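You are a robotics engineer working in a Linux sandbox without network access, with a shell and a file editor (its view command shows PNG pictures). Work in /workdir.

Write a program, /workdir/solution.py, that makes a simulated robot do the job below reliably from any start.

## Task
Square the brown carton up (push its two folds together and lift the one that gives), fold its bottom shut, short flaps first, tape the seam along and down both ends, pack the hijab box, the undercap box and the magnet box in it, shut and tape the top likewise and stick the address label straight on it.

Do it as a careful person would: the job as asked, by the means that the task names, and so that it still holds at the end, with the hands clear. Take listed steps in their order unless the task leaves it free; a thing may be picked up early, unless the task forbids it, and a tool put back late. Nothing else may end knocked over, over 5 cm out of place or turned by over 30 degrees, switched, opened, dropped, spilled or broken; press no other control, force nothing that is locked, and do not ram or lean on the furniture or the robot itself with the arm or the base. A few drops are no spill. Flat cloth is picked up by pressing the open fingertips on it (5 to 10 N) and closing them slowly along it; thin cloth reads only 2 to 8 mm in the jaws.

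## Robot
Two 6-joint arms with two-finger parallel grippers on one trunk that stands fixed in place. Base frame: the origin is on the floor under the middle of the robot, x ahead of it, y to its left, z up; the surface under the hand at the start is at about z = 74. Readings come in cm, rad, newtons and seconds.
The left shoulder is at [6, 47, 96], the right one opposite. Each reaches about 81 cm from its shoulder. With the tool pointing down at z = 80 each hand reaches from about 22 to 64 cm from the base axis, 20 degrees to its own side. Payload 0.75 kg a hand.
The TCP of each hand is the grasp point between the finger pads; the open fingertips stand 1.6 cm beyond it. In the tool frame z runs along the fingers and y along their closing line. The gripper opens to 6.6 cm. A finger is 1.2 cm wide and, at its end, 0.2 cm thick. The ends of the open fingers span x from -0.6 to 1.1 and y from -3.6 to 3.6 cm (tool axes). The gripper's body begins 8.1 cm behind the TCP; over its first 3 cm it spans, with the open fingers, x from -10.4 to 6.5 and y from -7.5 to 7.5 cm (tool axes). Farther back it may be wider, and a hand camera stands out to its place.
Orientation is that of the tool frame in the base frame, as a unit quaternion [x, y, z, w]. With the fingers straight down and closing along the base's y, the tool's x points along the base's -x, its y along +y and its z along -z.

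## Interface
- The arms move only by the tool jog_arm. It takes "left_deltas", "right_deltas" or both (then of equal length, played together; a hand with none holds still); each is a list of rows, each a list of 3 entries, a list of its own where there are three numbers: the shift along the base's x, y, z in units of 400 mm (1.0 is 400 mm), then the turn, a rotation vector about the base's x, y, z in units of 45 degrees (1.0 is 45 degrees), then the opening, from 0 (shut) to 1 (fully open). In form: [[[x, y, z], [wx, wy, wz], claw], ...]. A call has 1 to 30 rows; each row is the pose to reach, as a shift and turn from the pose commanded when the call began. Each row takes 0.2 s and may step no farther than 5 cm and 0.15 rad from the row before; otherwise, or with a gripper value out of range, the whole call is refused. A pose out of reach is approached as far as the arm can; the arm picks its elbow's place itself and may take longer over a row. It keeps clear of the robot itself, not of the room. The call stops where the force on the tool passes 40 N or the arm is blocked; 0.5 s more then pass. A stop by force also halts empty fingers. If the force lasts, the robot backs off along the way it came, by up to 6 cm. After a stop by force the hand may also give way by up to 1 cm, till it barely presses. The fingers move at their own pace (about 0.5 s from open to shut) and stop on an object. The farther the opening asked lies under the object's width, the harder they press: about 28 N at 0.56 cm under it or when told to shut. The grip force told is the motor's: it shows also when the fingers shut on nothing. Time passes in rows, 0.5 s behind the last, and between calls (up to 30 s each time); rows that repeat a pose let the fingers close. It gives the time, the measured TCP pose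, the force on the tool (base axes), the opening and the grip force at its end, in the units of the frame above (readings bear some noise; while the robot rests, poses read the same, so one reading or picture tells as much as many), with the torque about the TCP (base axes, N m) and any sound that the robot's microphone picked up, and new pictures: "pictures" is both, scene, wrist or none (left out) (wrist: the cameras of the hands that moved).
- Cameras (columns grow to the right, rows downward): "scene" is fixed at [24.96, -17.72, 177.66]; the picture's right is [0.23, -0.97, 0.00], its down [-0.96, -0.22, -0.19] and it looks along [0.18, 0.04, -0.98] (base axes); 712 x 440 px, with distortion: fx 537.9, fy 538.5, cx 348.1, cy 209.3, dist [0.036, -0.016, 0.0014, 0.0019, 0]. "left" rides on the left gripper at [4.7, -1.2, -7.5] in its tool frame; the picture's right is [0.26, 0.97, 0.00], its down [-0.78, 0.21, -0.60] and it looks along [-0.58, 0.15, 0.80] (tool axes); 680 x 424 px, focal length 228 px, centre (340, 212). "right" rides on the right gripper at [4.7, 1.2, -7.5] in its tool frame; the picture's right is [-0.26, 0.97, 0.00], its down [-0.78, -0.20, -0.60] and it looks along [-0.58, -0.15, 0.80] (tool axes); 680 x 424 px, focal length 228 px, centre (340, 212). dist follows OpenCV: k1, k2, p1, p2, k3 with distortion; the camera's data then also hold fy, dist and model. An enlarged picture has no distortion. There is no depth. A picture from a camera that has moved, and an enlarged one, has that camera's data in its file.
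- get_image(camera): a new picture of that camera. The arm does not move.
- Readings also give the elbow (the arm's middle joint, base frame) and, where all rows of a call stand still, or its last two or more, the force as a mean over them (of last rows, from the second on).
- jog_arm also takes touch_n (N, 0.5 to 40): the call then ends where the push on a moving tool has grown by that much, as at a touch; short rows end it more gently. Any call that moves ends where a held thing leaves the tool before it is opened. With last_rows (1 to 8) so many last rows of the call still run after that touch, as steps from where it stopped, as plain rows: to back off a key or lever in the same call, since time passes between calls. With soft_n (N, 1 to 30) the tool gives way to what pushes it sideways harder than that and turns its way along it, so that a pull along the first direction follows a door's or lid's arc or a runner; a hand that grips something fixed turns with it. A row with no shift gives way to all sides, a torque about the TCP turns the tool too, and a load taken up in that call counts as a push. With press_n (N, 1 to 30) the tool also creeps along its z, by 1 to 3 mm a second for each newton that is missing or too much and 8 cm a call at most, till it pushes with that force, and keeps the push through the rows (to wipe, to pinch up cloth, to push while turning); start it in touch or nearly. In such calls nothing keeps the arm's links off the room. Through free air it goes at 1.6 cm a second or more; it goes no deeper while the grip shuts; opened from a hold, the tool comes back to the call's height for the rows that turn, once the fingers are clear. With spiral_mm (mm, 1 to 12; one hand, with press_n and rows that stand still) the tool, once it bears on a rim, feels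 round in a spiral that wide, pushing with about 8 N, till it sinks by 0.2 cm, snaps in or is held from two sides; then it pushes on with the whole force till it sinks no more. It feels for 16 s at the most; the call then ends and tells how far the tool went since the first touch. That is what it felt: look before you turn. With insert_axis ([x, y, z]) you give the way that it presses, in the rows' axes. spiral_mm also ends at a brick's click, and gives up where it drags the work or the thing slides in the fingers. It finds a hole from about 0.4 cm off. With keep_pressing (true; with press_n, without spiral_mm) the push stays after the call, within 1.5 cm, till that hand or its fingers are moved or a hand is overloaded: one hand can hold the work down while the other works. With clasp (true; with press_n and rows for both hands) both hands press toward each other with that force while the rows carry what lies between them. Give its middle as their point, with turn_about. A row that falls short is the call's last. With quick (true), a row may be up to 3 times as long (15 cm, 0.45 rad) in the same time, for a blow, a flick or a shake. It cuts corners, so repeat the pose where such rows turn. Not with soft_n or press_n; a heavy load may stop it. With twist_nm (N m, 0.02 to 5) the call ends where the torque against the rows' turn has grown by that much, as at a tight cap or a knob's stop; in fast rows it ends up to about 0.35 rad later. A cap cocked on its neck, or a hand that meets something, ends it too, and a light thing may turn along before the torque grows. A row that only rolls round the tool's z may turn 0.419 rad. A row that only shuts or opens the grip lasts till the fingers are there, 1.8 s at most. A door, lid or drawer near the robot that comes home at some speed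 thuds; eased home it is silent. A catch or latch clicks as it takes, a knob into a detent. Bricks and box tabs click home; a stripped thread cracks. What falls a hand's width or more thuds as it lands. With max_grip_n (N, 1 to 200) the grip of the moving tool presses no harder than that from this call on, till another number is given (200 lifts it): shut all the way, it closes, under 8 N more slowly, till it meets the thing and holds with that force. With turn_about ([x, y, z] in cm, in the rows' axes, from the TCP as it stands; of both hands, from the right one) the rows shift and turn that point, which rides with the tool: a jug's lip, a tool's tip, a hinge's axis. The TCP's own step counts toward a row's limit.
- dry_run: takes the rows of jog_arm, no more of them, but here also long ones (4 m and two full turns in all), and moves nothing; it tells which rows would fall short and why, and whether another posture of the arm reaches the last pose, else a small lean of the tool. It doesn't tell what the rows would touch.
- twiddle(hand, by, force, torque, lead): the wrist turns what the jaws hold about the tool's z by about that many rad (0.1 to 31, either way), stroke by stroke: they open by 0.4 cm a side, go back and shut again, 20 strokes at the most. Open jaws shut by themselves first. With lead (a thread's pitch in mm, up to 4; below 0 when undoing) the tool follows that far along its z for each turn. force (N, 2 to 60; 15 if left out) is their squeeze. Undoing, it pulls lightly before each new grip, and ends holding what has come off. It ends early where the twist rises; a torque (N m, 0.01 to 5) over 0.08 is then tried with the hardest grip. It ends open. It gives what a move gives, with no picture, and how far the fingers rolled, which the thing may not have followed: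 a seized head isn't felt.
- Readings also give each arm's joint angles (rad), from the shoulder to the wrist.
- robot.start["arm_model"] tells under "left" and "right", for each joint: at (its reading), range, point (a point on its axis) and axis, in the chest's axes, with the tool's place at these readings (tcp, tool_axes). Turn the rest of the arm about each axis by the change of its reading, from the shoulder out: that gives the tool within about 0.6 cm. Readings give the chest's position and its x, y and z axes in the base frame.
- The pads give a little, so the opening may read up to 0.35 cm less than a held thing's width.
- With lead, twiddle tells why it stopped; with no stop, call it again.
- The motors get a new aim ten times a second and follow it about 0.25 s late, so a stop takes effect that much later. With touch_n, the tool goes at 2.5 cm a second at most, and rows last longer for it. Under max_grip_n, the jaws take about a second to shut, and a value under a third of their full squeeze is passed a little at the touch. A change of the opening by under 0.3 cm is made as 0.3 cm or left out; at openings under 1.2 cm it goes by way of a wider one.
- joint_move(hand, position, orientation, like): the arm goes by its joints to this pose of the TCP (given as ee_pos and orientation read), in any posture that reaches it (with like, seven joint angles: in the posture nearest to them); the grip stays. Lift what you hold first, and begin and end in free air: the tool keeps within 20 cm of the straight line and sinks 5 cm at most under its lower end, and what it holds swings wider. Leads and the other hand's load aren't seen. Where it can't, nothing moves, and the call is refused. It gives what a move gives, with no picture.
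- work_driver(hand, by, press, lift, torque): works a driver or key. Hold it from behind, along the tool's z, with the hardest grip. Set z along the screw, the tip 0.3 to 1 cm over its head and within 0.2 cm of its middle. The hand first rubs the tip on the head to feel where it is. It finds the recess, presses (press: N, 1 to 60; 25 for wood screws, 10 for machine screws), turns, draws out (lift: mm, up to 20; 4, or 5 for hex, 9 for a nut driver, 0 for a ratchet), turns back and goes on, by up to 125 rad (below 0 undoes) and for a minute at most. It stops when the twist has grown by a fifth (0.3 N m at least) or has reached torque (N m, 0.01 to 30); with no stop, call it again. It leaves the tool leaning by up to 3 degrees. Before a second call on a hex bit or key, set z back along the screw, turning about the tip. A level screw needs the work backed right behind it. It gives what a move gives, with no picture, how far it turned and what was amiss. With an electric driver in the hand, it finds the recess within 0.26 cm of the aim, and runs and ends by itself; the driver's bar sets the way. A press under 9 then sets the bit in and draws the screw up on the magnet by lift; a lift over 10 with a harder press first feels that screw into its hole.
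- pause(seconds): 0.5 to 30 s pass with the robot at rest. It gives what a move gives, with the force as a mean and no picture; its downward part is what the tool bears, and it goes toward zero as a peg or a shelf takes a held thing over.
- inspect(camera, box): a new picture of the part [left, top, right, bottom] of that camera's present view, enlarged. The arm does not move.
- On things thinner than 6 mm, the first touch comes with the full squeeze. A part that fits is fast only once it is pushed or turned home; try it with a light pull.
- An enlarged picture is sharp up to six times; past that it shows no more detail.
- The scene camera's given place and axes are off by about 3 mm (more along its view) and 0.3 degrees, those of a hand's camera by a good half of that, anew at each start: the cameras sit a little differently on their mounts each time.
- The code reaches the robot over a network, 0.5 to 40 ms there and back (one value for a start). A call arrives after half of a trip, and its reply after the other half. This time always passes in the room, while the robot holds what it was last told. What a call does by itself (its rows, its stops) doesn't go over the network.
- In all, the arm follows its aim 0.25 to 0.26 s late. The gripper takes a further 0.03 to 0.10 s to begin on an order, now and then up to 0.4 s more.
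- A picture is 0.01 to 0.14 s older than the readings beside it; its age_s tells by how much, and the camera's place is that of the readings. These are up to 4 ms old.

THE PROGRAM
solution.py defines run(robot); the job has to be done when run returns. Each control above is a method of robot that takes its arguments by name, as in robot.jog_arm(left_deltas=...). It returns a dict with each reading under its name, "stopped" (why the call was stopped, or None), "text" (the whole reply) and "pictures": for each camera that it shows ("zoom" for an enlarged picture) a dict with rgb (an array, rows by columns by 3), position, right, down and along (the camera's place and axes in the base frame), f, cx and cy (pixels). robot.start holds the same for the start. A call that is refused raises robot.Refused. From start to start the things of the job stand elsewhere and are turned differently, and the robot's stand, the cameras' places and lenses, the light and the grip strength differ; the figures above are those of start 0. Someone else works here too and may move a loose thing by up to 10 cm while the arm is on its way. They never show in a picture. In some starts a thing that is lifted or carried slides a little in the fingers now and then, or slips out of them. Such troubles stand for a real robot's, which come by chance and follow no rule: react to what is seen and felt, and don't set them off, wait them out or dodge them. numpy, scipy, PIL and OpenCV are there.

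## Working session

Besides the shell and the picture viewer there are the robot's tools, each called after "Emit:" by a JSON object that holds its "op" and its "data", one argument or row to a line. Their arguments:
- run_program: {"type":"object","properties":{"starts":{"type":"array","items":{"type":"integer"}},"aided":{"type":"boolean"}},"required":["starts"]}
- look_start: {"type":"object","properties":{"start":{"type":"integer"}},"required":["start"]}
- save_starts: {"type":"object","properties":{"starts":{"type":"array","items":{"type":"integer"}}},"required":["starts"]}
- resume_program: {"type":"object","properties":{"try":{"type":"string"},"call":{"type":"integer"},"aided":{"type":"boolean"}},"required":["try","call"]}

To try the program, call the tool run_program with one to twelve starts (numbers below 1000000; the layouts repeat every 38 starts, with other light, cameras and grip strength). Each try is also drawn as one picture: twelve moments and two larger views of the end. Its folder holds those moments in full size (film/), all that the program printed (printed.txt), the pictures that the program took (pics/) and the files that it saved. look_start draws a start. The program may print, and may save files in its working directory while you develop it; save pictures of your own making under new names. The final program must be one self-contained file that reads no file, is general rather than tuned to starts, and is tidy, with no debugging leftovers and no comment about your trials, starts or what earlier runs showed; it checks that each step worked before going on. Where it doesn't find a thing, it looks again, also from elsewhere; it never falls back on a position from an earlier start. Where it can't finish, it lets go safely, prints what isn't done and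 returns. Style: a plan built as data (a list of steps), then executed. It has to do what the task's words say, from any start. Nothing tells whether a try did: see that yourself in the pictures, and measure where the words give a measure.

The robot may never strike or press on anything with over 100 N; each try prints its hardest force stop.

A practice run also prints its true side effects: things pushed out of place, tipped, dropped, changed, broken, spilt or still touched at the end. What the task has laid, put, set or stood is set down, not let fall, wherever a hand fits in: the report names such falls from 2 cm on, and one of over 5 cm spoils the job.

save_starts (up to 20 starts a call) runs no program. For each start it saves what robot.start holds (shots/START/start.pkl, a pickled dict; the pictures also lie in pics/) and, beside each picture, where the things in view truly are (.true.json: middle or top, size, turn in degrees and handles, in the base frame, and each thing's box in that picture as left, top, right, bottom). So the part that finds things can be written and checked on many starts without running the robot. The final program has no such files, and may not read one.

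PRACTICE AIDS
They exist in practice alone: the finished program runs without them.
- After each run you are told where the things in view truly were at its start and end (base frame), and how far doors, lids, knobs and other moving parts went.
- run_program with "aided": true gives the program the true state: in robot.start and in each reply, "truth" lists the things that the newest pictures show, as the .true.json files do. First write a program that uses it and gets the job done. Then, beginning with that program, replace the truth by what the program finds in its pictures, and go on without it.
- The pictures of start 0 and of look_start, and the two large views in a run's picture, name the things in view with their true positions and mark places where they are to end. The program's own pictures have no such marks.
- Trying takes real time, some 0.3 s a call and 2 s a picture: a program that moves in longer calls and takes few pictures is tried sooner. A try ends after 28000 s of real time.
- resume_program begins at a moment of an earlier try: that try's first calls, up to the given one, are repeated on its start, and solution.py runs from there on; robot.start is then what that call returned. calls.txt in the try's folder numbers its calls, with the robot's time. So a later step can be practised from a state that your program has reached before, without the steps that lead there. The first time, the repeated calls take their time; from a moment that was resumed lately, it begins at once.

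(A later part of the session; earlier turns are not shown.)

```bash
cd /workdir; cat build.py; wc -l src/*.py; grep -n "log(\|rnd(" src/*.py | cut -c1-200
```

```text
#!/usr/bin/env python3
"""build.py final | dev FILE"""
import sys,glob
src='\n\n'.join(open(f).read().rstrip('\n')+'\n' for f in sorted(glob.glob('/workdir/src/[0-9]*.py')))
if sys.argv[1]=='dev':
    src+='\n\n'+open('/workdir/dev/harness.py').read()+'\n\n'+open(sys.argv[2]).read()
open('/workdir/solution.py','w').write(src); compile(src,'solution.py','exec'); print(len(src.split('\n')),'lines')
   119 src/10_geometry.py
   482 src/20_arms.py
   295 src/30_sight.py
   186 src/35_things.py
   299 src/40_job.py
   616 src/50_carton.py
   383 src/60_tape.py
   202 src/70_parking.py
   264 src/75_boxes.py
   145 src/80_label.py
    77 src/90_plan.py
  3068 total
src/30_sight.py:40:        self.log = np.log(cv2.GaussianBlur(self.rgb.astype(np.float32), (0, 0), 0.8) + 4)
src/35_things.py:157:    log('   tipped', angle, round(best), 'upright', round(max(merit(a, s) for a in (0, 6) for s in (0, 8))))
src/50_carton.py:52:    log('   confirm', rnd(job.carton.local(seen.at())), round(seen.yaw - job.carton.yaw), round(score, 2), round(here, 2))
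src/50_carton.py:337:        log('   squeeze', round(squeeze, 1), 'missing', round(missing, 1), 'F', rnd(job.left.force()), rnd(job.right.force()), 'lag', rnd([job.left.lag() @ way, -job.right.lag() @
src/60_tape.py:74:    log('   gun hold', hold is not job.gun_hold, rnd(hold.p - GUN_HOLD.p), rnd(np.degrees(rotvec(hold.R @ GUN_HOLD.R.T))[1]), job.right.opening)
src/60_tape.py:215:        log('   sight score', round(score, 2), rnd(guess.local(seen.at())), round(seen.yaw - guess.yaw, 1))
src/60_tape.py:344:    log('   tape end', *(''.join('.#'[int(c)] for c in x) for x in (orange | glossy, seam, wall)))
src/60_tape.py:365:    log('   tape', *(''.join('.#'[int(c)] for c in x) for x in (orange | glossy, seam)))
src/75_boxes.py:101:    log('   hold_now', box.name, rnd(seen.p - hold.p), rnd(np.degrees(rotvec(seen.R @ hold.R.T))[1]), round(match, 2))
src/75_boxes.py:263:    log('   packed', rnd(job.carton.local(seen.at())), round(seen.yaw - across.yaw))
src/80_label.py:111:        log('   hanging', rnd(spot.local(end.at())), round(end.yaw - spot.yaw, 1))
src/80_label.py:143:    log('   label', rnd(job.carton.local(label.at())), round(label.yaw - spot.yaw, 1))
```

```bash
cd /workdir; cat src/70_parking.py
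```

```text
# --------------------------------------------------------------------------------------------
# Making room: the boxes wait where they are out of the way and can be taken to be packed
# --------------------------------------------------------------------------------------------

# How far the fingers are tilted along the box, and how far along it they hold it.
Grasp = namedtuple('Grasp', 'tilt along')
SPREAD = 34


def take(count, things):
    return list(itertools.islice(things, count))


def on_box(box, grasp, place=Place(0, 0, 0)):
    return Pose(place.at(grasp.along, 0, box.size[2] - 0.6), lean(place.u, grasp.tilt), 1)


def packing_grasp(box):
    """The grasp that keeps the hand's camera inside the wall when the box lies across the carton."""
    return Grasp(22, min(3.0, box.size[0] / 2 - 3.2))


def descent_points(pose):
    return np.vstack([outer_points(moved(pose, up * Z)) for up in (0, 5)])


def can_reach(job, pose, without, spare=0.4, hand='left'):
    """Whether a hand can come down to a pose."""
    if slack(hand, pose) < 3.5:
        return False
    points = descent_points(pose)
    return (job.room.clearance(points, without) > spare and points[:, 2].min() > TABLE + 0.2
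            and best_posture(hand, [moved(pose, 6 * Z), pose])[1] > -0.03)


def possible_grasps(job, box, place, without):
    """The grasps that take a box from a place, each with the way round that it goes with."""
    far = box.size[0] / 2 - 2.2
    for spare, tilt, along, way in itertools.product((1.0, 0.4), (0, 15, -15, 28, -28, 40), (0, -far, far),
                                                     place.both_ways()):
        if can_reach(job, on_box(box, Grasp(tilt, along), way), without, spare):
            yield Grasp(tilt, along), way


def footprint(box, step=1.4):
    length, width, _ = box.size
    return grid((-length / 2, length / 2), (-width / 2, width / 2), 1, step).reshape(-1, 3)


# Where the fingertip begins, its shift, how hard it presses down, and where that brings the box.
Nudge = namedtuple('Nudge', 'tip shift press end')


def nudges(box, start):
    """The ways for a fingertip to move a box: by pushing against a side, or by bearing on its top."""
    length, width, height = box.size
    spread = (length ** 2 + width ** 2) / 12
    for distance, side in itertools.product((2, 4, 7, 10), (0, 90, 180, 270)):
        way, half = heading(start.yaw + side), (width if side % 180 else length) / 2
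        for offset in length * vec(-0.35, -0.15, 0, 0.15, 0.35) if side % 180 and distance < 5 else (0,):
            share = distance / (spread + offset ** 2)
            x, y, _ = start.at() + spread * share * way
            yield Nudge(start.at(up=1.2) + offset * np.cross(Z, way) - (half + 1.8) * way, (distance + 1.3) * way,
                        0, Place(x, y, start.yaw - math.degrees(offset * share)))
    for distance, way in itertools.product((4, 7, 10, 13), map(heading, range(0, 360, 15))):
        x, y, _ = start.at() + distance * way
        # Borne on too near its leading edge, the box would tip over it.
        lead = (vec(length, width) / 2 - 0.9 * height) * (way @ start.axes)[:2]
        yield Nudge(start.at(*lead, height), distance * way, 6, Place(x, y, start.yaw))


def nudging_plan(job, box):
    """An arm, its pose and a nudge that bring a box within the left hand's grasp, or nearer to it."""
    def ease(place):
        return (len(take(5, possible_grasps(job, box, place, [box.name])))
                - max(52.0, norm((place.at() - SHOULDER['left'])[:2])))

    start, options = job.boxes[box], []
    for nudge in nudges(box, start):
        swept = np.vstack([start.toward(nudge.end, share).world(footprint(box)) for share in (0.3, 0.6, 1)])
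        if (job.room.clearance(swept, [box.name]) > 0.2 and job.room.clearance(swept, MOVABLE) > 0.6
                and job.room.elbow_room(swept).min() > 0.5):
            # A push against a side is less sure of its end, and less so the farther out the box is.
            doubt = 0 if nudge.press else np.interp(nudge.end.x, (50, 60), (0, 4))
            options.append((ease(nudge.end) - norm(nudge.shift) / 6 - doubt, nudge))
    least = ease(start) - 1
    for _, nudge in sorted((option for option in options if option[0] > least), key=lambda option: -option[0]):
        tilts, touched = ((12, 24, 35, 43), [box.name]) if nudge.press else ((15, 30, 45, 58), [])
        for tilt, arm, swing, roll in itertools.product(tilts, job.body.arms, (0, 25, -25, 50, -50), (0, 90, -90)):
            pose = tip_at(nudge.tip, lean(heading(bearing(nudge.tip - SHOULDER[arm.hand]) + swing), tilt, roll), 0)
            if (can_reach(job, pose, touched, hand=arm.hand)
                    and can_reach(job, moved(pose, nudge.shift), [box.name], hand=arm.hand)):
                return arm, pose, nudge
    return None


def open_carton(place):
    return Block(place, 2 * END, 2 * (SIDE + FLAP * sin_cos(SPREAD)[0]), UPRIGHT + FLAP)


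def needed_points(job):
    """The low points that the carton and the hands take up until the boxes are packed."""
    if job.rim == UPRIGHT:
        points = [floor_points(job.standing), hands_points([cradle(job, job.standing, 2)])]
    else:
        points = [standing_points(job, job.standing), flipping_points(job, job.flipping)]
    if job.rim is None:
        slide = [job.carton.toward(job.squaring, share) for share in np.linspace(0, 1, 6)]
        points += [squaring_points(job, job.squaring)] + [flat_points(place) for place in slide]
    points = np.vstack(points)
    return points[points[:, 2] < TABLE + 4.8]


class Spots:
    """The places where a box could wait if it were the only one: its own first, then the roomiest.

    margin is the room to keep where a touch would do no harm: to the carton and the other boxes.
    """

    def __init__(self, job, box, margin):
        room, needed = job.room, spatial.cKDTree(needed_points(job)[:, :2])
        self.box, self.margin, hold = box, margin, on_box(box, packing_grasp(box))
        self.body, self.hand = Place(0, 0, 0).world(footprint(box)), descent_points(hold)
        self.places = np.array(job.boxes[box].both_ways() + list(itertools.product(
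            np.arange(26.5, 58), np.arange(6, 42), range(0, 360, 15))))
        self.spare = np.full(len(self.places), 1.0)
        self._need(4.0, [hold.p - WRIST_TO_TCP * hold.R[:, 2]],
                   lambda wrists: ARM_LENGTH - np.linalg.norm(wrists - SHOULDER['left'], axis=-1))
        self._need(0.5, self.body, room.elbow_room)
        self._need(0.7, self.body, partial(room.distances, without=MOVABLE))
        self._need(margin, self.hand, partial(block_distance, open_carton(job.standing)))
        self._need(0.5, self.hand, partial(room.distances, without=MOVABLE))
        self._need(0.6 + 0.6 * margin, Place(0, 0, 0).world(footprint(box, 0.7)),
                   lambda points: needed.query(points[..., :2], distance_upper_bound=3)[0])
        own = (self.places[:, :2] == job.boxes[box][:2]).all(axis=1)
        away = np.linalg.norm(self.places[:, :2] - job.standing[:2], axis=1)
        order = np.argsort(-(9 * own + self.spare + away / 100))
        self.places = self.places[np.r_[order[:50], order[50::1 + len(order) // 600]]]

    def _world(self, points):
        (x, y, z), (middle_x, middle_y, yaw) = np.transpose(points), self.places.T[..., None]
        sin, cos = np.sin(np.radians(yaw)), np.cos(np.radians(yaw))
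        return np.stack(np.broadcast_arrays(middle_x + x * cos - y * sin, middle_y + x * sin + y * cos, z),
                        axis=-1)

    def _need(self, least, points, distance):
        spare = np.minimum(self.spare, distance(self._world(points)).min(axis=1) - least)
        self.places, self.spare = self.places[spare > 0], spare[spare > 0]

    def clear_of(self, blocks, with_fingers=False):
        """For each block, which spots keep the box clear of it."""
        points = self._world(np.vstack([self.body, self.hand[with_fingers & (self.hand[:, 2] < TABLE + 6)]]))
        return np.array([block_distance(block, points).min(axis=1) > 0.7 + self.margin / 2 for block in blocks],
                        bool).reshape(len(blocks), len(points))


class Parking:
    """A search for moves that bring the boxes to spots where none blocks the hand's way to another."""

    def __init__(self, job, boxes, margin):
        self.job, self.spots, self.together = job, {box: Spots(job, box, margin) for box in boxes}, {}
        for first, later in itertools.combinations(boxes, 2):
            blocks = [Block(Place(*place), *later.size) for place in self.spots[later].places]
            self.together[later, first] = self.spots[first].clear_of(blocks, with_fingers=True)
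            self.together[first, later] = self.together[later, first].T

    def plan(self):
        return self._moves({box: np.ones(len(spots.places), bool) for box, spots in self.spots.items()})

    def _goals(self, box, options):
        """The spots that are free for a box now, each with the options that it leaves to the others."""
        blocks = [self.job.room.blocks[other.name] for other in self.job.boxes if other != box]
        for index in np.flatnonzero(options[box] & self.spots[box].clear_of(blocks).all(axis=0)):
            left = {other: options[other] & self.together[box, other][index] for other in options if other != box}
            if all(map(np.any, left.values())) and all(self.together[a, b][np.ix_(left[a], left[b])].any()
                                                       for a, b in itertools.combinations(left, 2)):
                yield Place(*self.spots[box].places[index]), left

    def _moves(self, options):
        """The moves, or None. options tells which spots are open to each box that still needs one."""
        job = self.job
        for box in options:
            start, tried = job.boxes[box], []
            grasps = take(6, possible_grasps(job, box, start, [box.name]))
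            for goal, left in self._goals(box, options):
                stays, hold = goal.near(start, 0.01, 0.01), on_box(box, packing_grasp(box), goal)
                if len(tried) == 10 or not (stays or grasps):
                    break
                if (any(goal.near(place, 1.5, 20) for place in tried)
                        or best_posture('left', [moved(hold, 6 * Z), hold])[1] < 0.05):
                    continue
                moves = ((box, grasp, way, end) for grasp, way in grasps for end in goal.both_ways()
                         if can_reach(job, on_box(box, grasp, end), [box.name]))
                moves = [] if stays else take(1, moves)
                if stays or moves:
                    tried.append(goal)
                    note_box(job, box, goal)
                    rest = self._moves(left)
                    note_box(job, box, start)
                    if rest is not None:
                        return moves + rest
        return None if options else []
```

```bash
cd /workdir; cat src/60_tape.py
```

```text
# --------------------------------------------------------------------------------------------
# Taping
# --------------------------------------------------------------------------------------------

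# The right hand's pose in the gun's axes as it takes the handle. Friction alone does not keep the
# heavy head up, so the gun is let tip between the fingers until its handle rests against the hand.
GUN_GRASP = Pose(vec(-3.4, -1.8, 2.3), lean(X, 7, 180))
GUN_HOLD = Pose(vec(-3.95, -1.8, 1.75), lean(X, 49, 180))
GUN_TOE = vec(16, 0, 0)
LOOSE_GRIP, FULL_GRIP = 10, 200
GUN_WEIGHT = 4.5
GUN_EXTENT = np.array([(along, across, up) for up in (0, 2 * GUN_MIDDLE) for along, across in
                       ((-15.5, -1.8), (-9, -1.8), (0, 5), (8, 5.5), (16, 0), (16, -6.5), (8, -6.5))])
ROLLER_RADIUS = 1.2
TAPE_WIDTH, TAIL = 4.8, 4.5

# On the seam the gun leans toward the robot until the roller's near end bears right under the
# fingers. More upright, it would rock from one flap onto the other and stop laying tape.
SEAM_LEAN, WALL_LEAN = 12, 2

# The degrees by which the handle has twisted for each cm that it has forced the fingers apart.
PRYING = 35


def taping_place(job):
    x = max(37.0, job.room.edge + 7)
    return Place(x, np.interp(x, (37, 42), (-15.5, -14.5)), -47)


def tipping_path(place, slid=ZERO):
    """The right hand's way from the lying gun's handle up, with the gun's head left on the table.

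    The gun is turned a little about the handle if the wrist needs that.
    """
    def path(twist):
        handle, axes = place.world(GUN_GRASP.p + slid), turn(Z, twist) @ place.axes
        spoke = GUN_GRASP.p + slid - GUN_TOE
        return [Pose(handle + axes @ (turn(Y, angle) @ spoke - spoke),
                     axes @ turn(Y, -min(13, angle / 2)) @ GUN_GRASP.R) for angle in range(0, 43, 7)]

    return max(map(path, (0, 3.5, -3.5, 7, -7)), key=lambda poses: min(0.0, best_posture('right', poses)[1]))


def holds_gun(job):
    return 1.5 < job.right.opening < 4.0


def note_gun_hold(job, hold):
    job.gun_hold = hold
    roller, centre, extent = ((points - hold.p) @ hold.R for points in
                              (GUN_ROLLER, vec(2, 0, GUN_MIDDLE), GUN_EXTENT))
    job.right.carry(roller, GUN_WEIGHT, centre, extent)


def seen_gun_hold(view, pose):
    """The TCP's pose in the gun's axes for which handle and hub cover most red and least else, or None."""
    handle = np.vstack([slab((-10, -1.8), (-2.85, -0.75), GUN_MIDDLE + up) for up in (-1.3, 1.3)])
    red = ndimage.grey_closing(view.likeness(DEEP_RED)[::2, ::2], size=(9, 9)) - 0.5

    def merit(hold):
        mask = np.zeros(red.shape, np.uint8)
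        for corners in (handle, lying_gun()[1]):
            pixels = np.clip(8 * view.project(seen_on(corners, hold, pose)), -1e5, 1e5)
            cv2.fillConvexPoly(mask, cv2.convexHull(pixels.astype(np.int32)), 1, shift=4)
        return float(red[mask > 0].sum()) / red.size

    hold, score = best_hold(GUN_HOLD, merit, range(-4, 3), (-1, 0, 1), np.arange(-15, 46, 7.5))
    return hold if score > 0.008 else None


def gun_sits_well(job, slide=1.3, swing=9):
    """Looks how the gun sits between the fingers. Tells whether it can be worked with like that."""
    hold = seen_gun_hold(job.wrist_view(job.right), job.right.pose) or job.gun_hold
    log('   gun hold', hold is not job.gun_hold, rnd(hold.p - GUN_HOLD.p), rnd(np.degrees(rotvec(hold.R @ GUN_HOLD.R.T))[1]), job.right.opening)
    note_gun_hold(job, hold)
    return holds_gun(job) and same_hold(hold, GUN_HOLD, slide, swing)


def take_gun(job):
    body, arm = job.body, job.right
    for tried in range(5):
        find_gun(job)
        path = tipping_path(job.gun)
        body.reach(arm, moved(path[0], 14 * Z)._replace(grip=0.9), *path)
        body.shift(arm, -7 * Z)
        body.settle(arm)
        seen = fit_gun(job.wrist_view(arm), job.gun, 2.5, 10)
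        if seen and seen.near(job.gun, 1.5 + 0.15 * tried, 10, 360):
            body.go(arm, path[0], speed=1.5)
            body.settle(arm)
            body.go(arm, Pose(grip=0), hold=14, max_grip_n=LOOSE_GRIP)
            note_gun_hold(job, GUN_HOLD)
            job.gun_home = job.gun_home or job.gun
            body.go(arm, *path, speed=1, hold=3, may_stop=True)
            body.go(arm, Pose(), hold=3, max_grip_n=FULL_GRIP)
            if gun_sits_well(job):
                body.shift(arm, 9 * Z - 6 * X, speed=2)
                return
            if not holds_gun(job):
                leave_gun(job)
            elif job.gun.near(job.gun_home, 3, 15, 360):
                lay_gun_down(job, job.gun)
            else:
                body.shift(arm, 5 * Z, speed=1.5)
                put_gun_back(job)
        else:
            body.shift(arm, 10 * Z)
    raise Trouble('the tape gun does not come up')


def lay_gun_down(job, place):
    """Sets the gun's head on the table, lets it swing flat between the fingers and lets go."""
    body, arm = job.body, job.right
    path = tipping_path(place, job.gun_hold.p - GUN_HOLD.p)[::-1]
    body.go(arm, *path[:3], speed=1, may_stop=True)
    body.go(arm, *path[3:], speed=1, may_stop=True, max_grip_n=LOOSE_GRIP)
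    job.gun = place
    leave_gun(job)


def leave_gun(job):
    body, arm = job.body, job.right
    arm.empty()
    job.gun_hold = None
    body.go(arm, arm.pose, Pose(grip=0.9), hold=2, max_grip_n=FULL_GRIP)
    body.go(arm, moved(arm.goal, -8 * arm.goal.R[:, 2]), moved(arm.goal, 20 * Z))


def put_gun_back(job):
    """Lays the gun down where it was taken from."""
    body, arm, path = job.body, job.right, tipping_path(job.gun_home)[::-1]
    body.reach(arm, moved(path[0], 9 * Z - 6 * X), *path)
    gun_sits_well(job)
    body.go(arm, moved(path[0], 2 * Z), speed=2)
    body.settle(arm)
    lay_gun_down(job, job.gun_home)


def tidy_gun_away(job):
    """Sees to it that the gun lies where it was taken from."""
    for _ in range(3):
        find_gun(job)
        if job.gun.near(job.gun_home, 3, 15, 360):
            job.gun_home = None
            return
        take_gun(job)
        put_gun_back(job)
    raise Trouble('the tape gun is not back in its place')


class Roller:
    """The gun's roller, feeling its way over the carton.

    Points are in the carton's axes, from the middle of its top.
    """

    def __init__(self, job):
        self.job, self.arm, self.place, self.top = job, job.right, job.carton, job.rim + 0.2
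        self.handle, self.twist, self.sense, self.cuts = self.arm.opening, 0.0, 1, 0
        self.take_face(X, 4.5, WALL_LEAN)

    def take_face(self, normal, force, leaning):
        """Sets the face to roll on next, and the force and the sideways lean to do that with."""
        self.normal, self.wanted, self.push, self.leaning, self.lead = normal, force, force - 1, leaning, ZERO

    def pose(self, tilt, point, push=ZERO):
        """The pose that puts the roller at a point, with the gun upright and its top tilted ahead."""
        place = self.place
        axes = turn(place.u, self.leaning) @ turn(place.n, -tilt) @ np.column_stack([-Z, place.u, -place.n])
        return self.arm.at(place.world(point + self.top * Z), axes @ self.job.gun_hold.R, 0,
                           place.axes @ push)

    def force(self):
        return self.arm.force(free=self.place.n) @ self.place.axes

    def note_twist(self):
        """Follows the handle as the load twists it between the fingers. The first wall twists it ahead."""
        pried = PRYING * max(0.0, self.arm.opening - self.handle)
        if self.normal[0] < 1 and pried < 1.2:
            self.sense = -1
        self.arm.point = turn(self.job.gun_hold.R[2], self.sense * pried - self.twist) @ self.arm.point
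        self.twist = self.sense * pried

    def at(self):
        return self.place.local(self.arm.place()) - self.top * Z

    def learn(self, error):
        """Notes that the roller is farther than it was taken to be by that much."""
        self.arm.point = self.arm.point + self.place.axes @ error @ self.arm.pose.R

    def go(self, tilt, point, push=ZERO):
        self.job.body.go(self.arm, self.pose(tilt, point + self.lead, push), speed=1.2, spin=0.06)
        self.cuts += self.job.body.heard.count('snap')
        if not holds_gun(self.job):
            raise Trouble('the tape gun has slipped out of the fingers')
        self.note_twist()
        return point - self.at()

    def hover(self, tilt, point):
        """Comes to a point in the air, against the pull of the tape."""
        for _ in range(4):
            off = self.go(tilt, point)
            self.lead = np.clip(self.lead + 0.8 * off, -2.5, 2.5)
            if norm(off) < 0.5:
                return

    def sight(self):
        """Learns how far aside the roller is from the tape that runs to it, as the scene camera shows it."""
        along, across, up = self.at()
        guess = self.place.shifted(along, across)
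        band = plate(vec(-ROLLER_RADIUS, -TAPE_WIDTH / 2, self.top + up),
                     vec(-ROLLER_RADIUS, TAPE_WIDTH / 2, self.top + up), vec(4.7, 0, 3))
        rims = [band[[0, 1]], band[[1, 2]], band[[3, 0]]]
        seen, score = Edges(self.job.zoom(guess.at(2, 0, self.top), 9)).fit(rims, guess, 3, 3)
        log('   sight score', round(score, 2), rnd(guess.local(seen.at())), round(seen.yaw - guess.yaw, 1))
        if score > 0.4:
            self.learn(guess.local(seen.at()) * Y)

    def press(self, tilt, point):
        """Rolls on to a point on the face, never back, and presses on it as hard as the fingers allow.

        The roller is steered toward the near side only: the other way, the gun would fold between the fingers.
        """
        normal, ahead, cuts = self.normal, np.cross(self.normal, Y), self.cuts
        self.lead = self.lead - (self.lead @ normal) * normal
        for _ in range(5):
            point = point + max(0.0, (self.at() - point) @ ahead) * ahead
            off, force = self.go(tilt, point, -self.push * normal), self.force() @ normal
            deep, give = off @ normal, self.arm.give(self.place.axes @ normal)
            self.lead = np.clip(self.lead + 0.6 * (off - deep * normal), -2.5, (2.5, self.lead[1], 2.5))
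            self.lead -= min(0.0, self.lead @ ahead) * ahead
            bears = force > 0.45 * self.wanted or self.twist * normal[0] > 1
            if self.cuts > cuts:
                return
            if not bears:
                self.learn(0.6 * normal)
                continue
            missing = min(self.wanted - force, (6 - abs(self.twist)) / 2)
            self.learn(np.clip(deep, -0.6, 0.6) * normal)
            self.push = float(np.clip(self.push + missing - np.clip(deep, -0.6, 0.6) / give,
                                      0.7 * self.wanted, 1.5 * self.wanted))
            if missing < 0.25 * self.wanted and norm(off) < 1.2:
                return
        if not bears:
            raise Trouble('the tape gun does not bear on the carton')
        if norm(off) > 2.5:
            raise Trouble('the tape gun is caught on the carton')

    def roll_off(self, tilt, up):
        """Rolls on along the top until the roller sinks over its edge, which tells where that is."""
        for along in np.arange(1 - END, -3.5 - END, -1):
            if self.go(tilt, vec(along, -0.3, up), -0.75 * self.push * Z)[2] > 0.35:
                self.place = self.place.shifted(np.clip(self.at()[0] + END + 0.8, -1.8, 1.2))
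                return


def easiest(hand, options):
    """The first of these paths that an arm follows easily, or else the easiest."""
    return max(options, key=lambda path: min(0.05, best_posture(hand, path)[1]))


def holding_paths(place, top):
    """The left hand's ways onto both long flaps near their end, and from there onto the far one."""
    def path(first, second):
        both, far = place.at(-6.5, 0, top), place.at(-3, 5.9, top)
        ahead, aside = lean(place.u, first), lean(heading(place.yaw - 55), second)
        return [tip_at(both + 12 * Z - 3 * place.u, ahead, 1), tip_at(both, ahead, 1),
                tip_at(both + 5 * Z - 3 * place.u, ahead, 0),
                tip_at(far + 5 * Z - 6 * place.u + 2 * place.n, aside, 0), tip_at(far, aside, 0)]

    return easiest('left', [path(*tilts) for tilts in ((45, 50), (45, 56), (45, 62), (30, 35), (20, 20))])


def press_down(job, arm, pose, force):
    job.body.go(arm, moved(pose, 1.5 * Z)._replace(push=-4 * Z), speed=1.5)
    job.body.go(arm, pose._replace(push=-force * Z), speed=1)


def run_tape(job):
    """Holds the long flaps shut and draws one strip up one end, along the seam and down the other."""
    body, left, right, roller = job.body, job.left, job.right, Roller(job)
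    holding, out = holding_paths(job.carton, roller.top), END + ROLLER_RADIUS
    riding = ROLLER_RADIUS + TAPE_WIDTH / 2 * sin_cos(SEAM_LEAN)[0]
    body.reach(left, *holding)
    confirm_carton(job)
    body.go(left, moved(holding[1], 7.5 * Z))
    body.settle(left)
    press_down(job, left, holding[1], 10)
    body.reach(right, *(roller.pose(tilt, vec(along, 0, up)) for tilt, along, up in (
        (-32, out + 3, 5), (-32, out, -TAIL), (3, 8, 1.2), (3, -9, 1.2), (56, -out, 1.2), (32, -out, -TAIL))))
    if not gun_sits_well(job, 2.2, 14):
        raise Trouble('the tape gun has slid in the fingers')
    roller.hover(-32, vec(out + 3, 0, 1))
    roller.sight()
    roller.hover(-32, vec(out + 2.2, 0, -TAIL))
    for up in (-TAIL, -3.2, -1.4):
        roller.press(-32, vec(out, 0, up))
    roller.take_face(Z, 7.5, SEAM_LEAN)
    roller.go(-28, vec(out + 0.3, 0.3, 3))
    roller.hover(0, vec(END - 3, 0.6, 3))
    for along, across in ((END - 3, 0.6), (5.5, 0.3), (2.8, 0.1)):
        roller.press(3, vec(along, across, riding))
    body.go(left, moved(holding[1], Z)._replace(push=ZERO), *holding[2:4], moved(holding[4], 3 * Z))
    body.settle(left)
    press_down(job, left, holding[4], 10)
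    for along in np.linspace(0, 2.2 - END, 4):
        roller.press(3, vec(along, along / 30, riding))
    roller.roll_off(3, riding)
    roller.take_face(-X, 4.8, WALL_LEAN)
    roller.go(10, vec(-out - 1.5, 0, 3))
    roller.hover(50, vec(-out - 1.5, 0, 2))
    roller.hover(56, vec(-out - 1.5, 0, -2.5))
    cuts = roller.cuts
    for tilt, up in ((56, -2.5), (55, -4), (53, -5.2), (46, -5.7), (39, -6), (33, -6.3), (28, -6.5)):
        roller.press(tilt, vec(-out, 0, up))
        if roller.cuts > cuts:
            break
    roller.go(tilt, roller.at() - 2.5 * X)
    body.shift(right, 14 * Z, speed=2)
    body.go(left, moved(holding[4], Z)._replace(push=ZERO), moved(holding[3], 4 * Z))
    job.stand_clear(arms=[left])
    job.flaps = SHUT


def tape_signs(view, place, line):
    """Along a line on the carton: where its middle is more orange than the card to both sides,
    where it is glossy, and where the dark line of a bare seam shows."""
    def colours(across):
        points = place.world(line + np.multiply.outer(across, Y)[:, None])
        return np.stack([view.sample(view.log[..., channel], points) for channel in range(3)])

    middle = colours(np.linspace(-1.3, 1.3, 53))
    red, green, blue = np.median(middle, axis=1, keepdims=True) - colours(vec(-4.8, 4.8))
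    groove = ndimage.grey_closing(middle[0], size=(15, 1)) - middle[0]
    glossy = (red > -0.03) & (np.abs([red, green, blue]).max(axis=0) > 0.06)
    return (red - blue > 0.14).all(axis=0), glossy.all(axis=0), groove.max(axis=0) > 0.07


def tape_round_end(view, place, rim, side):
    """Tells whether tape runs unbroken from the top round an end's edge and down its wall."""
    edge = vec(side * END, 0, rim + 0.2)
    orange, glossy, seam = tape_signs(view, place, np.linspace(edge - 4 * side * X, edge, 20))
    wall = tape_signs(view, place, np.linspace(edge - 0.7 * Z, edge - 3 * Z, 12))[0]
    log('   tape end', *(''.join('.#'[int(c)] for c in x) for x in (orange | glossy, seam, wall)))
    return (seam & ~orange & ~glossy).mean() < 0.18 and wall.mean() > 0.6


def tape_down_ends(job):
    """Looks at both ends with the hands' cameras. Tells whether tape runs down them."""
    place = job.carton

    def looking(side):
        ways = [heading(bearing(side * place.u) + swing) for swing in (0, 20, -20, 40, -40)]
        return easiest('left' if side > 0 else 'right', [
            [tip_at(place.at(-side * END, 0, job.rim + 5) - 7 * way, lean(way, 30), 1)] for way in ways])[0]

    job.body.travel([each_side(job, looking)])
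    job.body.settle(job.left, job.right)
    return all(tape_round_end(job.wrist_view(arm), place, job.rim, MIRROR[arm.hand]) for arm in job.body.arms)


def tape_on_seam(view, place, rim):
    orange, glossy, seam = tape_signs(view, place, np.linspace((1.5 - END, 0, rim + 0.2),
                                                               (END - 1.5, 0, rim + 0.2), 40))
    log('   tape', *(''.join('.#'[int(c)] for c in x) for x in (orange | glossy, seam)))
    return (orange | glossy).mean() > 0.3 and seam.mean() < 0.06


def is_taped(job):
    find_carton(job)
    return tape_on_seam(job.zoom(job.carton.at(up=job.rim), 15), job.carton, job.rim) and tape_down_ends(job)


def tape_seam(job):
    if job.flaps == SHUT and is_taped(job):
        return
    job.flaps = AJAR
    shift_carton(job, taping_place(job), 1.5, 3)
    take_gun(job)
    run_tape(job)
    put_gun_back(job)
    if not is_taped(job):
        raise Trouble('the tape does not cover the seam and both ends')
```

```bash
cd /workdir; cat src/35_things.py; cat src/90_plan.py; ls runs/199_start178/pics | tail -20
```

```text
# --------------------------------------------------------------------------------------------
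# The things of the job
# --------------------------------------------------------------------------------------------

Box = namedtuple('Box', 'name size colour')
HIJAB = Box('hijab box', (13.5, 5.5, 3.8), PINK)
UNDERCAP = Box('undercap box', (10.0, 5.0, 3.4), GREEN)
MAGNET = Box('magnet box', (6.5, 4.5, 2.6), BLUE)
BOXES = (HIJAB, UNDERCAP, MAGNET)

LABEL_SIZE = (11.4, 7.6)
FEEDER_HEIGHT = 7.5

# The carton's place is the middle of the wall that it lies on, or else of its footprint.
LENGTH, WIDTH, HEIGHT, FLAP = 22.0, 15.0, 10.1, 7.6
END, SIDE = 11.3, 7.7
TUBE = HEIGHT / 2 + FLAP
BANDS = ((-TUBE, -HEIGHT / 2), (-HEIGHT / 2, HEIGHT / 2), (HEIGHT / 2, TUBE))

# The height of the long flaps' hinges as the carton stands on its open top flaps or on its bottom.
BOTTOM_UP, UPRIGHT = 17.65, 10.45

# How far each upper flap is folded in from upright, and how far the walls are out of square.
Flaps = namedtuple('Flaps', 'near right far left shear', defaults=(0,))
OPEN, AJAR, SHUT = Flaps(0, 0, 0, 0), Flaps(50, 85, 50, 85), Flaps(90, 90, 90, 90)

# The tape gun lies on its side, its length along u.
GUN_MIDDLE = 2.9
GUN_ROLL = vec(3.9, 0.7, 0)
GUN_ROLLER = vec(14.2, -5.0, GUN_MIDDLE)


def flat_carton():
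    folds = (-LENGTH / 2, WIDTH - LENGTH / 2, LENGTH / 2 + WIDTH)
    return [slab(along, across, 0.9 + 0.2 * (along[0] > 0))
            for along in zip(folds, folds[1:]) for across in BANDS]


def lying_carton(angle):
    """The carton on a long wall, with its short walls raised by that angle."""
    sin, cos = sin_cos(angle)
    side = (WIDTH + 0.2) * vec(cos, 0, sin)
    left, right = vec(0.1 - END, 0, 0.2), vec(END - 0.1, 0, 0.2)
    folds = (left, right, right + side, left + side, left)
    return [plate(a + low * Y, b + low * Y, (high - low) * Y)
            for a, b in zip(folds, folds[1:]) for low, high in BANDS]


def standing_carton(rim, flaps):
    sin, cos = sin_cos(flaps.shear)
    hinges = slab((-END, END), (-SIDE, SIDE), rim) @ np.array([X, vec(sin, cos, 0), Z])
    faces = sides(hinges, HEIGHT)
    if rim == BOTTOM_UP:
        faces += sides(hinges - HEIGHT * Z, FLAP)
    if flaps == SHUT:
        return faces + [hinges]
    for a, b, angle, drop in zip(hinges, np.roll(hinges, -1, axis=0), flaps, (0, 0.35, 0, 0.35)):
        (sin, cos), slot = sin_cos(angle), 0.5 * unit(b - a)
        if not drop or min(flaps.near, flaps.far) < 80:
            reach = FLAP * (sin * np.cross(Z, unit(b - a)) + cos * Z)
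            faces.append(plate(a + slot - drop * Z, b - slot - drop * Z, reach))
    return faces


def lying_gun():
    """The outline of the gun's red parts, the handle and the hub."""
    handle = slab((-15.3, -2.3), (-2.9, -0.7), GUN_MIDDLE + 0.9)
    return [handle, ring(GUN_ROLL + (GUN_MIDDLE + 2.6) * Z, 3.6)]


def label_face(up):
    length, width = LABEL_SIZE
    return [slab((-length / 2, length / 2), (-width / 2, width / 2), up)]


def blobs(view, colour, up, area, region=((20, 78), (-72, 55))):
    """The places of the largest patches of a colour at a height, of about that area or less."""
    points = grid(*region, TABLE + up)
    mask = ndimage.binary_closing(view.sample(view.likeness(colour), points) > 0.5, iterations=2)
    labels, count = ndimage.label(ndimage.binary_opening(mask, iterations=2))
    patches = [points[labels == index + 1][:, :2] for index in range(count)]
    patches = [p for p in patches if 0.25 * area < len(p) / 4 < 3.2 * area]
    return [Place(*p.mean(axis=0), bearing(np.linalg.eigh(np.cov(p.T))[1][:, 1]))
            for p in sorted(patches, key=len, reverse=True)[:4]]


def box_top(box, foot=0.0):
    length, width, height = box.size
    return grid((0.4 - length / 2, length / 2 - 0.4), (0.4 - width / 2, width / 2 - 0.4),
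                foot + height, 0.3)


def fit_box(view, box, guess, reach, swing, foot=0.0):
    """The place of a box near a guess and how sure that is, or None if it is not there."""
    place, score = Edges(view, box.colour).fit(cuboid(box.size, foot), guess, reach, swing)
    like, seen = view.share(box.colour, place.world(box_top(box, foot)))
    return (place, score * like) if like > 0.7 and seen > 0.25 and score > 0.25 else None


def spot_box(view, box):
    length, width, height = box.size
    fits = [fit_box(view, box, guess, 3, 90)
            for guess in blobs(view, box.colour, height, length * width, ((22, 70), (-45, 48)))]
    fits = [fit for fit in fits if fit]
    return max(fits, key=lambda fit: fit[1])[0] if fits else None


def fit_flat_carton(view, guess, reach, swing):
    place, score = Edges(view).fit(flat_carton(), guess, reach, swing)
    return place if score > 0.38 else None


def fit_lying_carton(view, guess, reach, angles):
    """The place of the lying carton and the angle of its short walls, or None."""
    edges, angle, place = Edges(view), angles[len(angles) // 2], guess
    for _ in range(3):
        place, _ = edges.fit(lying_carton(angle), place, reach, 3 * reach)
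        options = [(place.shifted(share * WIDTH * (sin_cos(angle)[1] - sin_cos(other)[1])), other)
                   for other in angles for share in (0, 0.5, 1)]
        place, angle = max(options, key=lambda option: edges.evidence(lying_carton(option[1]), option[0]))
        reach = 1
    return (place, angle) if edges.evidence(lying_carton(angle), place) > 18 else None


def fit_standing_carton(view, rim, guess, expected, reach):
    """The place of the standing carton and the angles of its flaps, or None."""
    edges = Edges(view)

    def merit(flaps, place):
        surprise = sum(min(abs(a - b) / 10, 4) for a, b in zip(flaps[:4], expected))
        return edges.evidence(standing_carton(rim, flaps), place) - surprise

    def fit(flaps, place, reach):
        place, _ = edges.fit(standing_carton(rim, flaps), place, reach, 2.5 * reach)
        return merit(flaps, place), place, flaps

    loose = rim == BOTTOM_UP and expected.left < 45
    _, place, flaps = max(fit(expected._replace(shear=shear), guess, reach)
                          for shear in ((-24, -16, -8, 0, 8, 16, 24) if loose else (0,)))
    for name in () if expected == SHUT else ('near', 'far', 'right', 'left'):
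        options = [flaps] + [flaps._replace(**{name: angle}) for angle in range(-90, 91, 6)]
        flaps = max(options, key=lambda option: merit(option, place))
    evidence, place, flaps = fit(flaps, place, 1)
    return (place, flaps) if evidence > 26 else None


def fit_tipped_carton(view, place, pivot, height):
    """How far the open carton, carried at this height over a place, is seen to tip toward its far side."""
    edges = Edges(view).without_robot()

    def merit(angle, shear):
        faces = [(face - pivot) @ turn(X, angle) + pivot + height * Z
                 for face in standing_carton(BOTTOM_UP, OPEN._replace(shear=shear))]
        return edges.evidence(faces, edges.fit(faces, place, 1.6, 5)[0]) - abs(angle) / 4

    best, angle = max((merit(angle, shear), angle) for angle in range(-48, 49, 6) for shear in (0, 8))
    log('   tipped', angle, round(best), 'upright', round(max(merit(a, s) for a in (0, 6) for s in (0, 8))))
    return angle if best > 18 else 0


def fit_gun(view, guess, reach, swing):
    place, score = Edges(view, RED).fit(lying_gun(), guess, reach, swing)
    return place if score > 0.38 else None


def spot_gun(view):
    """The gun wherever it lies on the robot's right, and whichever way it is turned."""
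    edges = Edges(view, RED)
    fits = [edges.fit(lying_gun(), patch, 11, 180)
            for patch in blobs(view, RED, 2 * GUN_MIDDLE, 40, ((22, 72), (-78, 5)))]
    place, score = max(fits, key=lambda fit: fit[1], default=(None, 0))
    return place._replace(yaw=wrap(place.yaw)) if score > 0.5 else None


def spot_label(view):
    """The label on its dark feeder. u points from the label's free end into the feeder."""
    fits = []
    for guess in blobs(view, WHITE, FEEDER_HEIGHT, np.prod(LABEL_SIZE), ((42, 80), (-5, 45))):
        place, score = Edges(view, WHITE).fit(label_face(FEEDER_HEIGHT), guess, 3, 90)
        for end in place.both_ways():
            rim = np.vstack([grid((-2, 8), across, FEEDER_HEIGHT).reshape(-1, 3)
                             for across in ((-5.6, -4.6), (4.6, 5.6))])
            dark = (view.sample(view.likeness(GREY), end.world(rim)) > 0.5).mean()
            if score > 0.5 and dark > 0.6 and abs(end.yaw) < 90:
                fits.append((score * dark, end))
    return max(fits)[1] if fits else None
# --------------------------------------------------------------------------------------------
# The plan
# --------------------------------------------------------------------------------------------

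Step = namedtuple('Step', 'what action tries', defaults=(4,))

PLAN = [
    Step('find the things', survey, 2),
    Step('move the boxes out of the way', make_room, 6),
    Step('square the carton up', square_up),
    Step('stand the carton bottom up', stand_bottom_up),
    Step('fold the short bottom flaps', fold_short_flaps),
    Step('fold the long bottom flaps', fold_long_flaps),
    Step('tape the bottom', tape_seam),
    Step('see that the tape gun is back', tidy_gun_away, 2),
    Step('see that the boxes are out of the way', keep_room),
    Step('turn the carton over', turn_over),
    Step('spread the long top flaps', spread_long_flaps),
    *(Step(f'pack the {box.name}', partial(pack, box=box)) for box in BOXES),
    Step('fold the short top flaps', fold_short_flaps),
    Step('fold the long top flaps', fold_long_flaps),
    Step('tape the top', tape_seam),
    Step('see that the tape gun is back', tidy_gun_away, 2),
    Step('stick the label on', label_carton, 6),
    Step('see that the label is straight', check_label, 2),
]


def back_off(job):
    """Takes the low hands off whatever they touch: back along the fingers, and then up."""
    low = {arm: arm.pose._replace(push=ZERO) for arm in job.body.arms if arm.place()[2] < TABLE + 27}
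    if low:
        for up, speed in ((1.5, 1.5), (13.5, 2.5)):
            job.body.move([{arm: within_reach(arm.hand, moved(pose, up * Z - 3 * pose.R[:, 2]), 6)
                            for arm, pose in low.items()}], speed=speed, may_stop=True)


def put_things_down(job):
    """Puts the tape gun or a box that a hand still holds back where it was taken from."""
    if job.gun_hold and holds_gun(job):
        put_gun_back(job)
    job.right.empty()
    job.gun_hold = None
    if job.held and holds_box(job, job.held.box):
        set_box_down(job, job.held.origin)
    elif job.held:
        let_go(job)
    if not job.pinch:
        job.left.empty()


def attempt(job, action):
    """Runs an action. Gives what went wrong, or None."""
    try:
        action(job)
    except (Trouble, job.robot.Refused) as trouble:
        return str(trouble)
    return None


def carry_out(job, step):
    for _ in range(step.tries):
        trouble = attempt(job, step.action)
        if trouble is None:
            return True
        print(f'Trying to {step.what}: {trouble}.')
        for remedy in (back_off, put_things_down):
            attempt(job, remedy)
    return False


def run(robot):
    job, undone = Job(robot), list(PLAN)
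    while undone and carry_out(job, undone[0]):
        undone.pop(0)
    attempt(job, Job.stand_clear)
    print('Not done: ' + '; '.join(step.what for step in undone) + '.' if undone else 'All done.')
637_zoom.json
637_zoom.png
639_scene.json
639_scene.png
642_right.json
642_right.png
645_right.json
645_right.png
648_right.json
648_right.png
652_zoom.json
652_zoom.png
654_scene.json
654_scene.png
657_right.json
657_right.png
660_right.json
660_right.png
663_right.json
663_right.png
```

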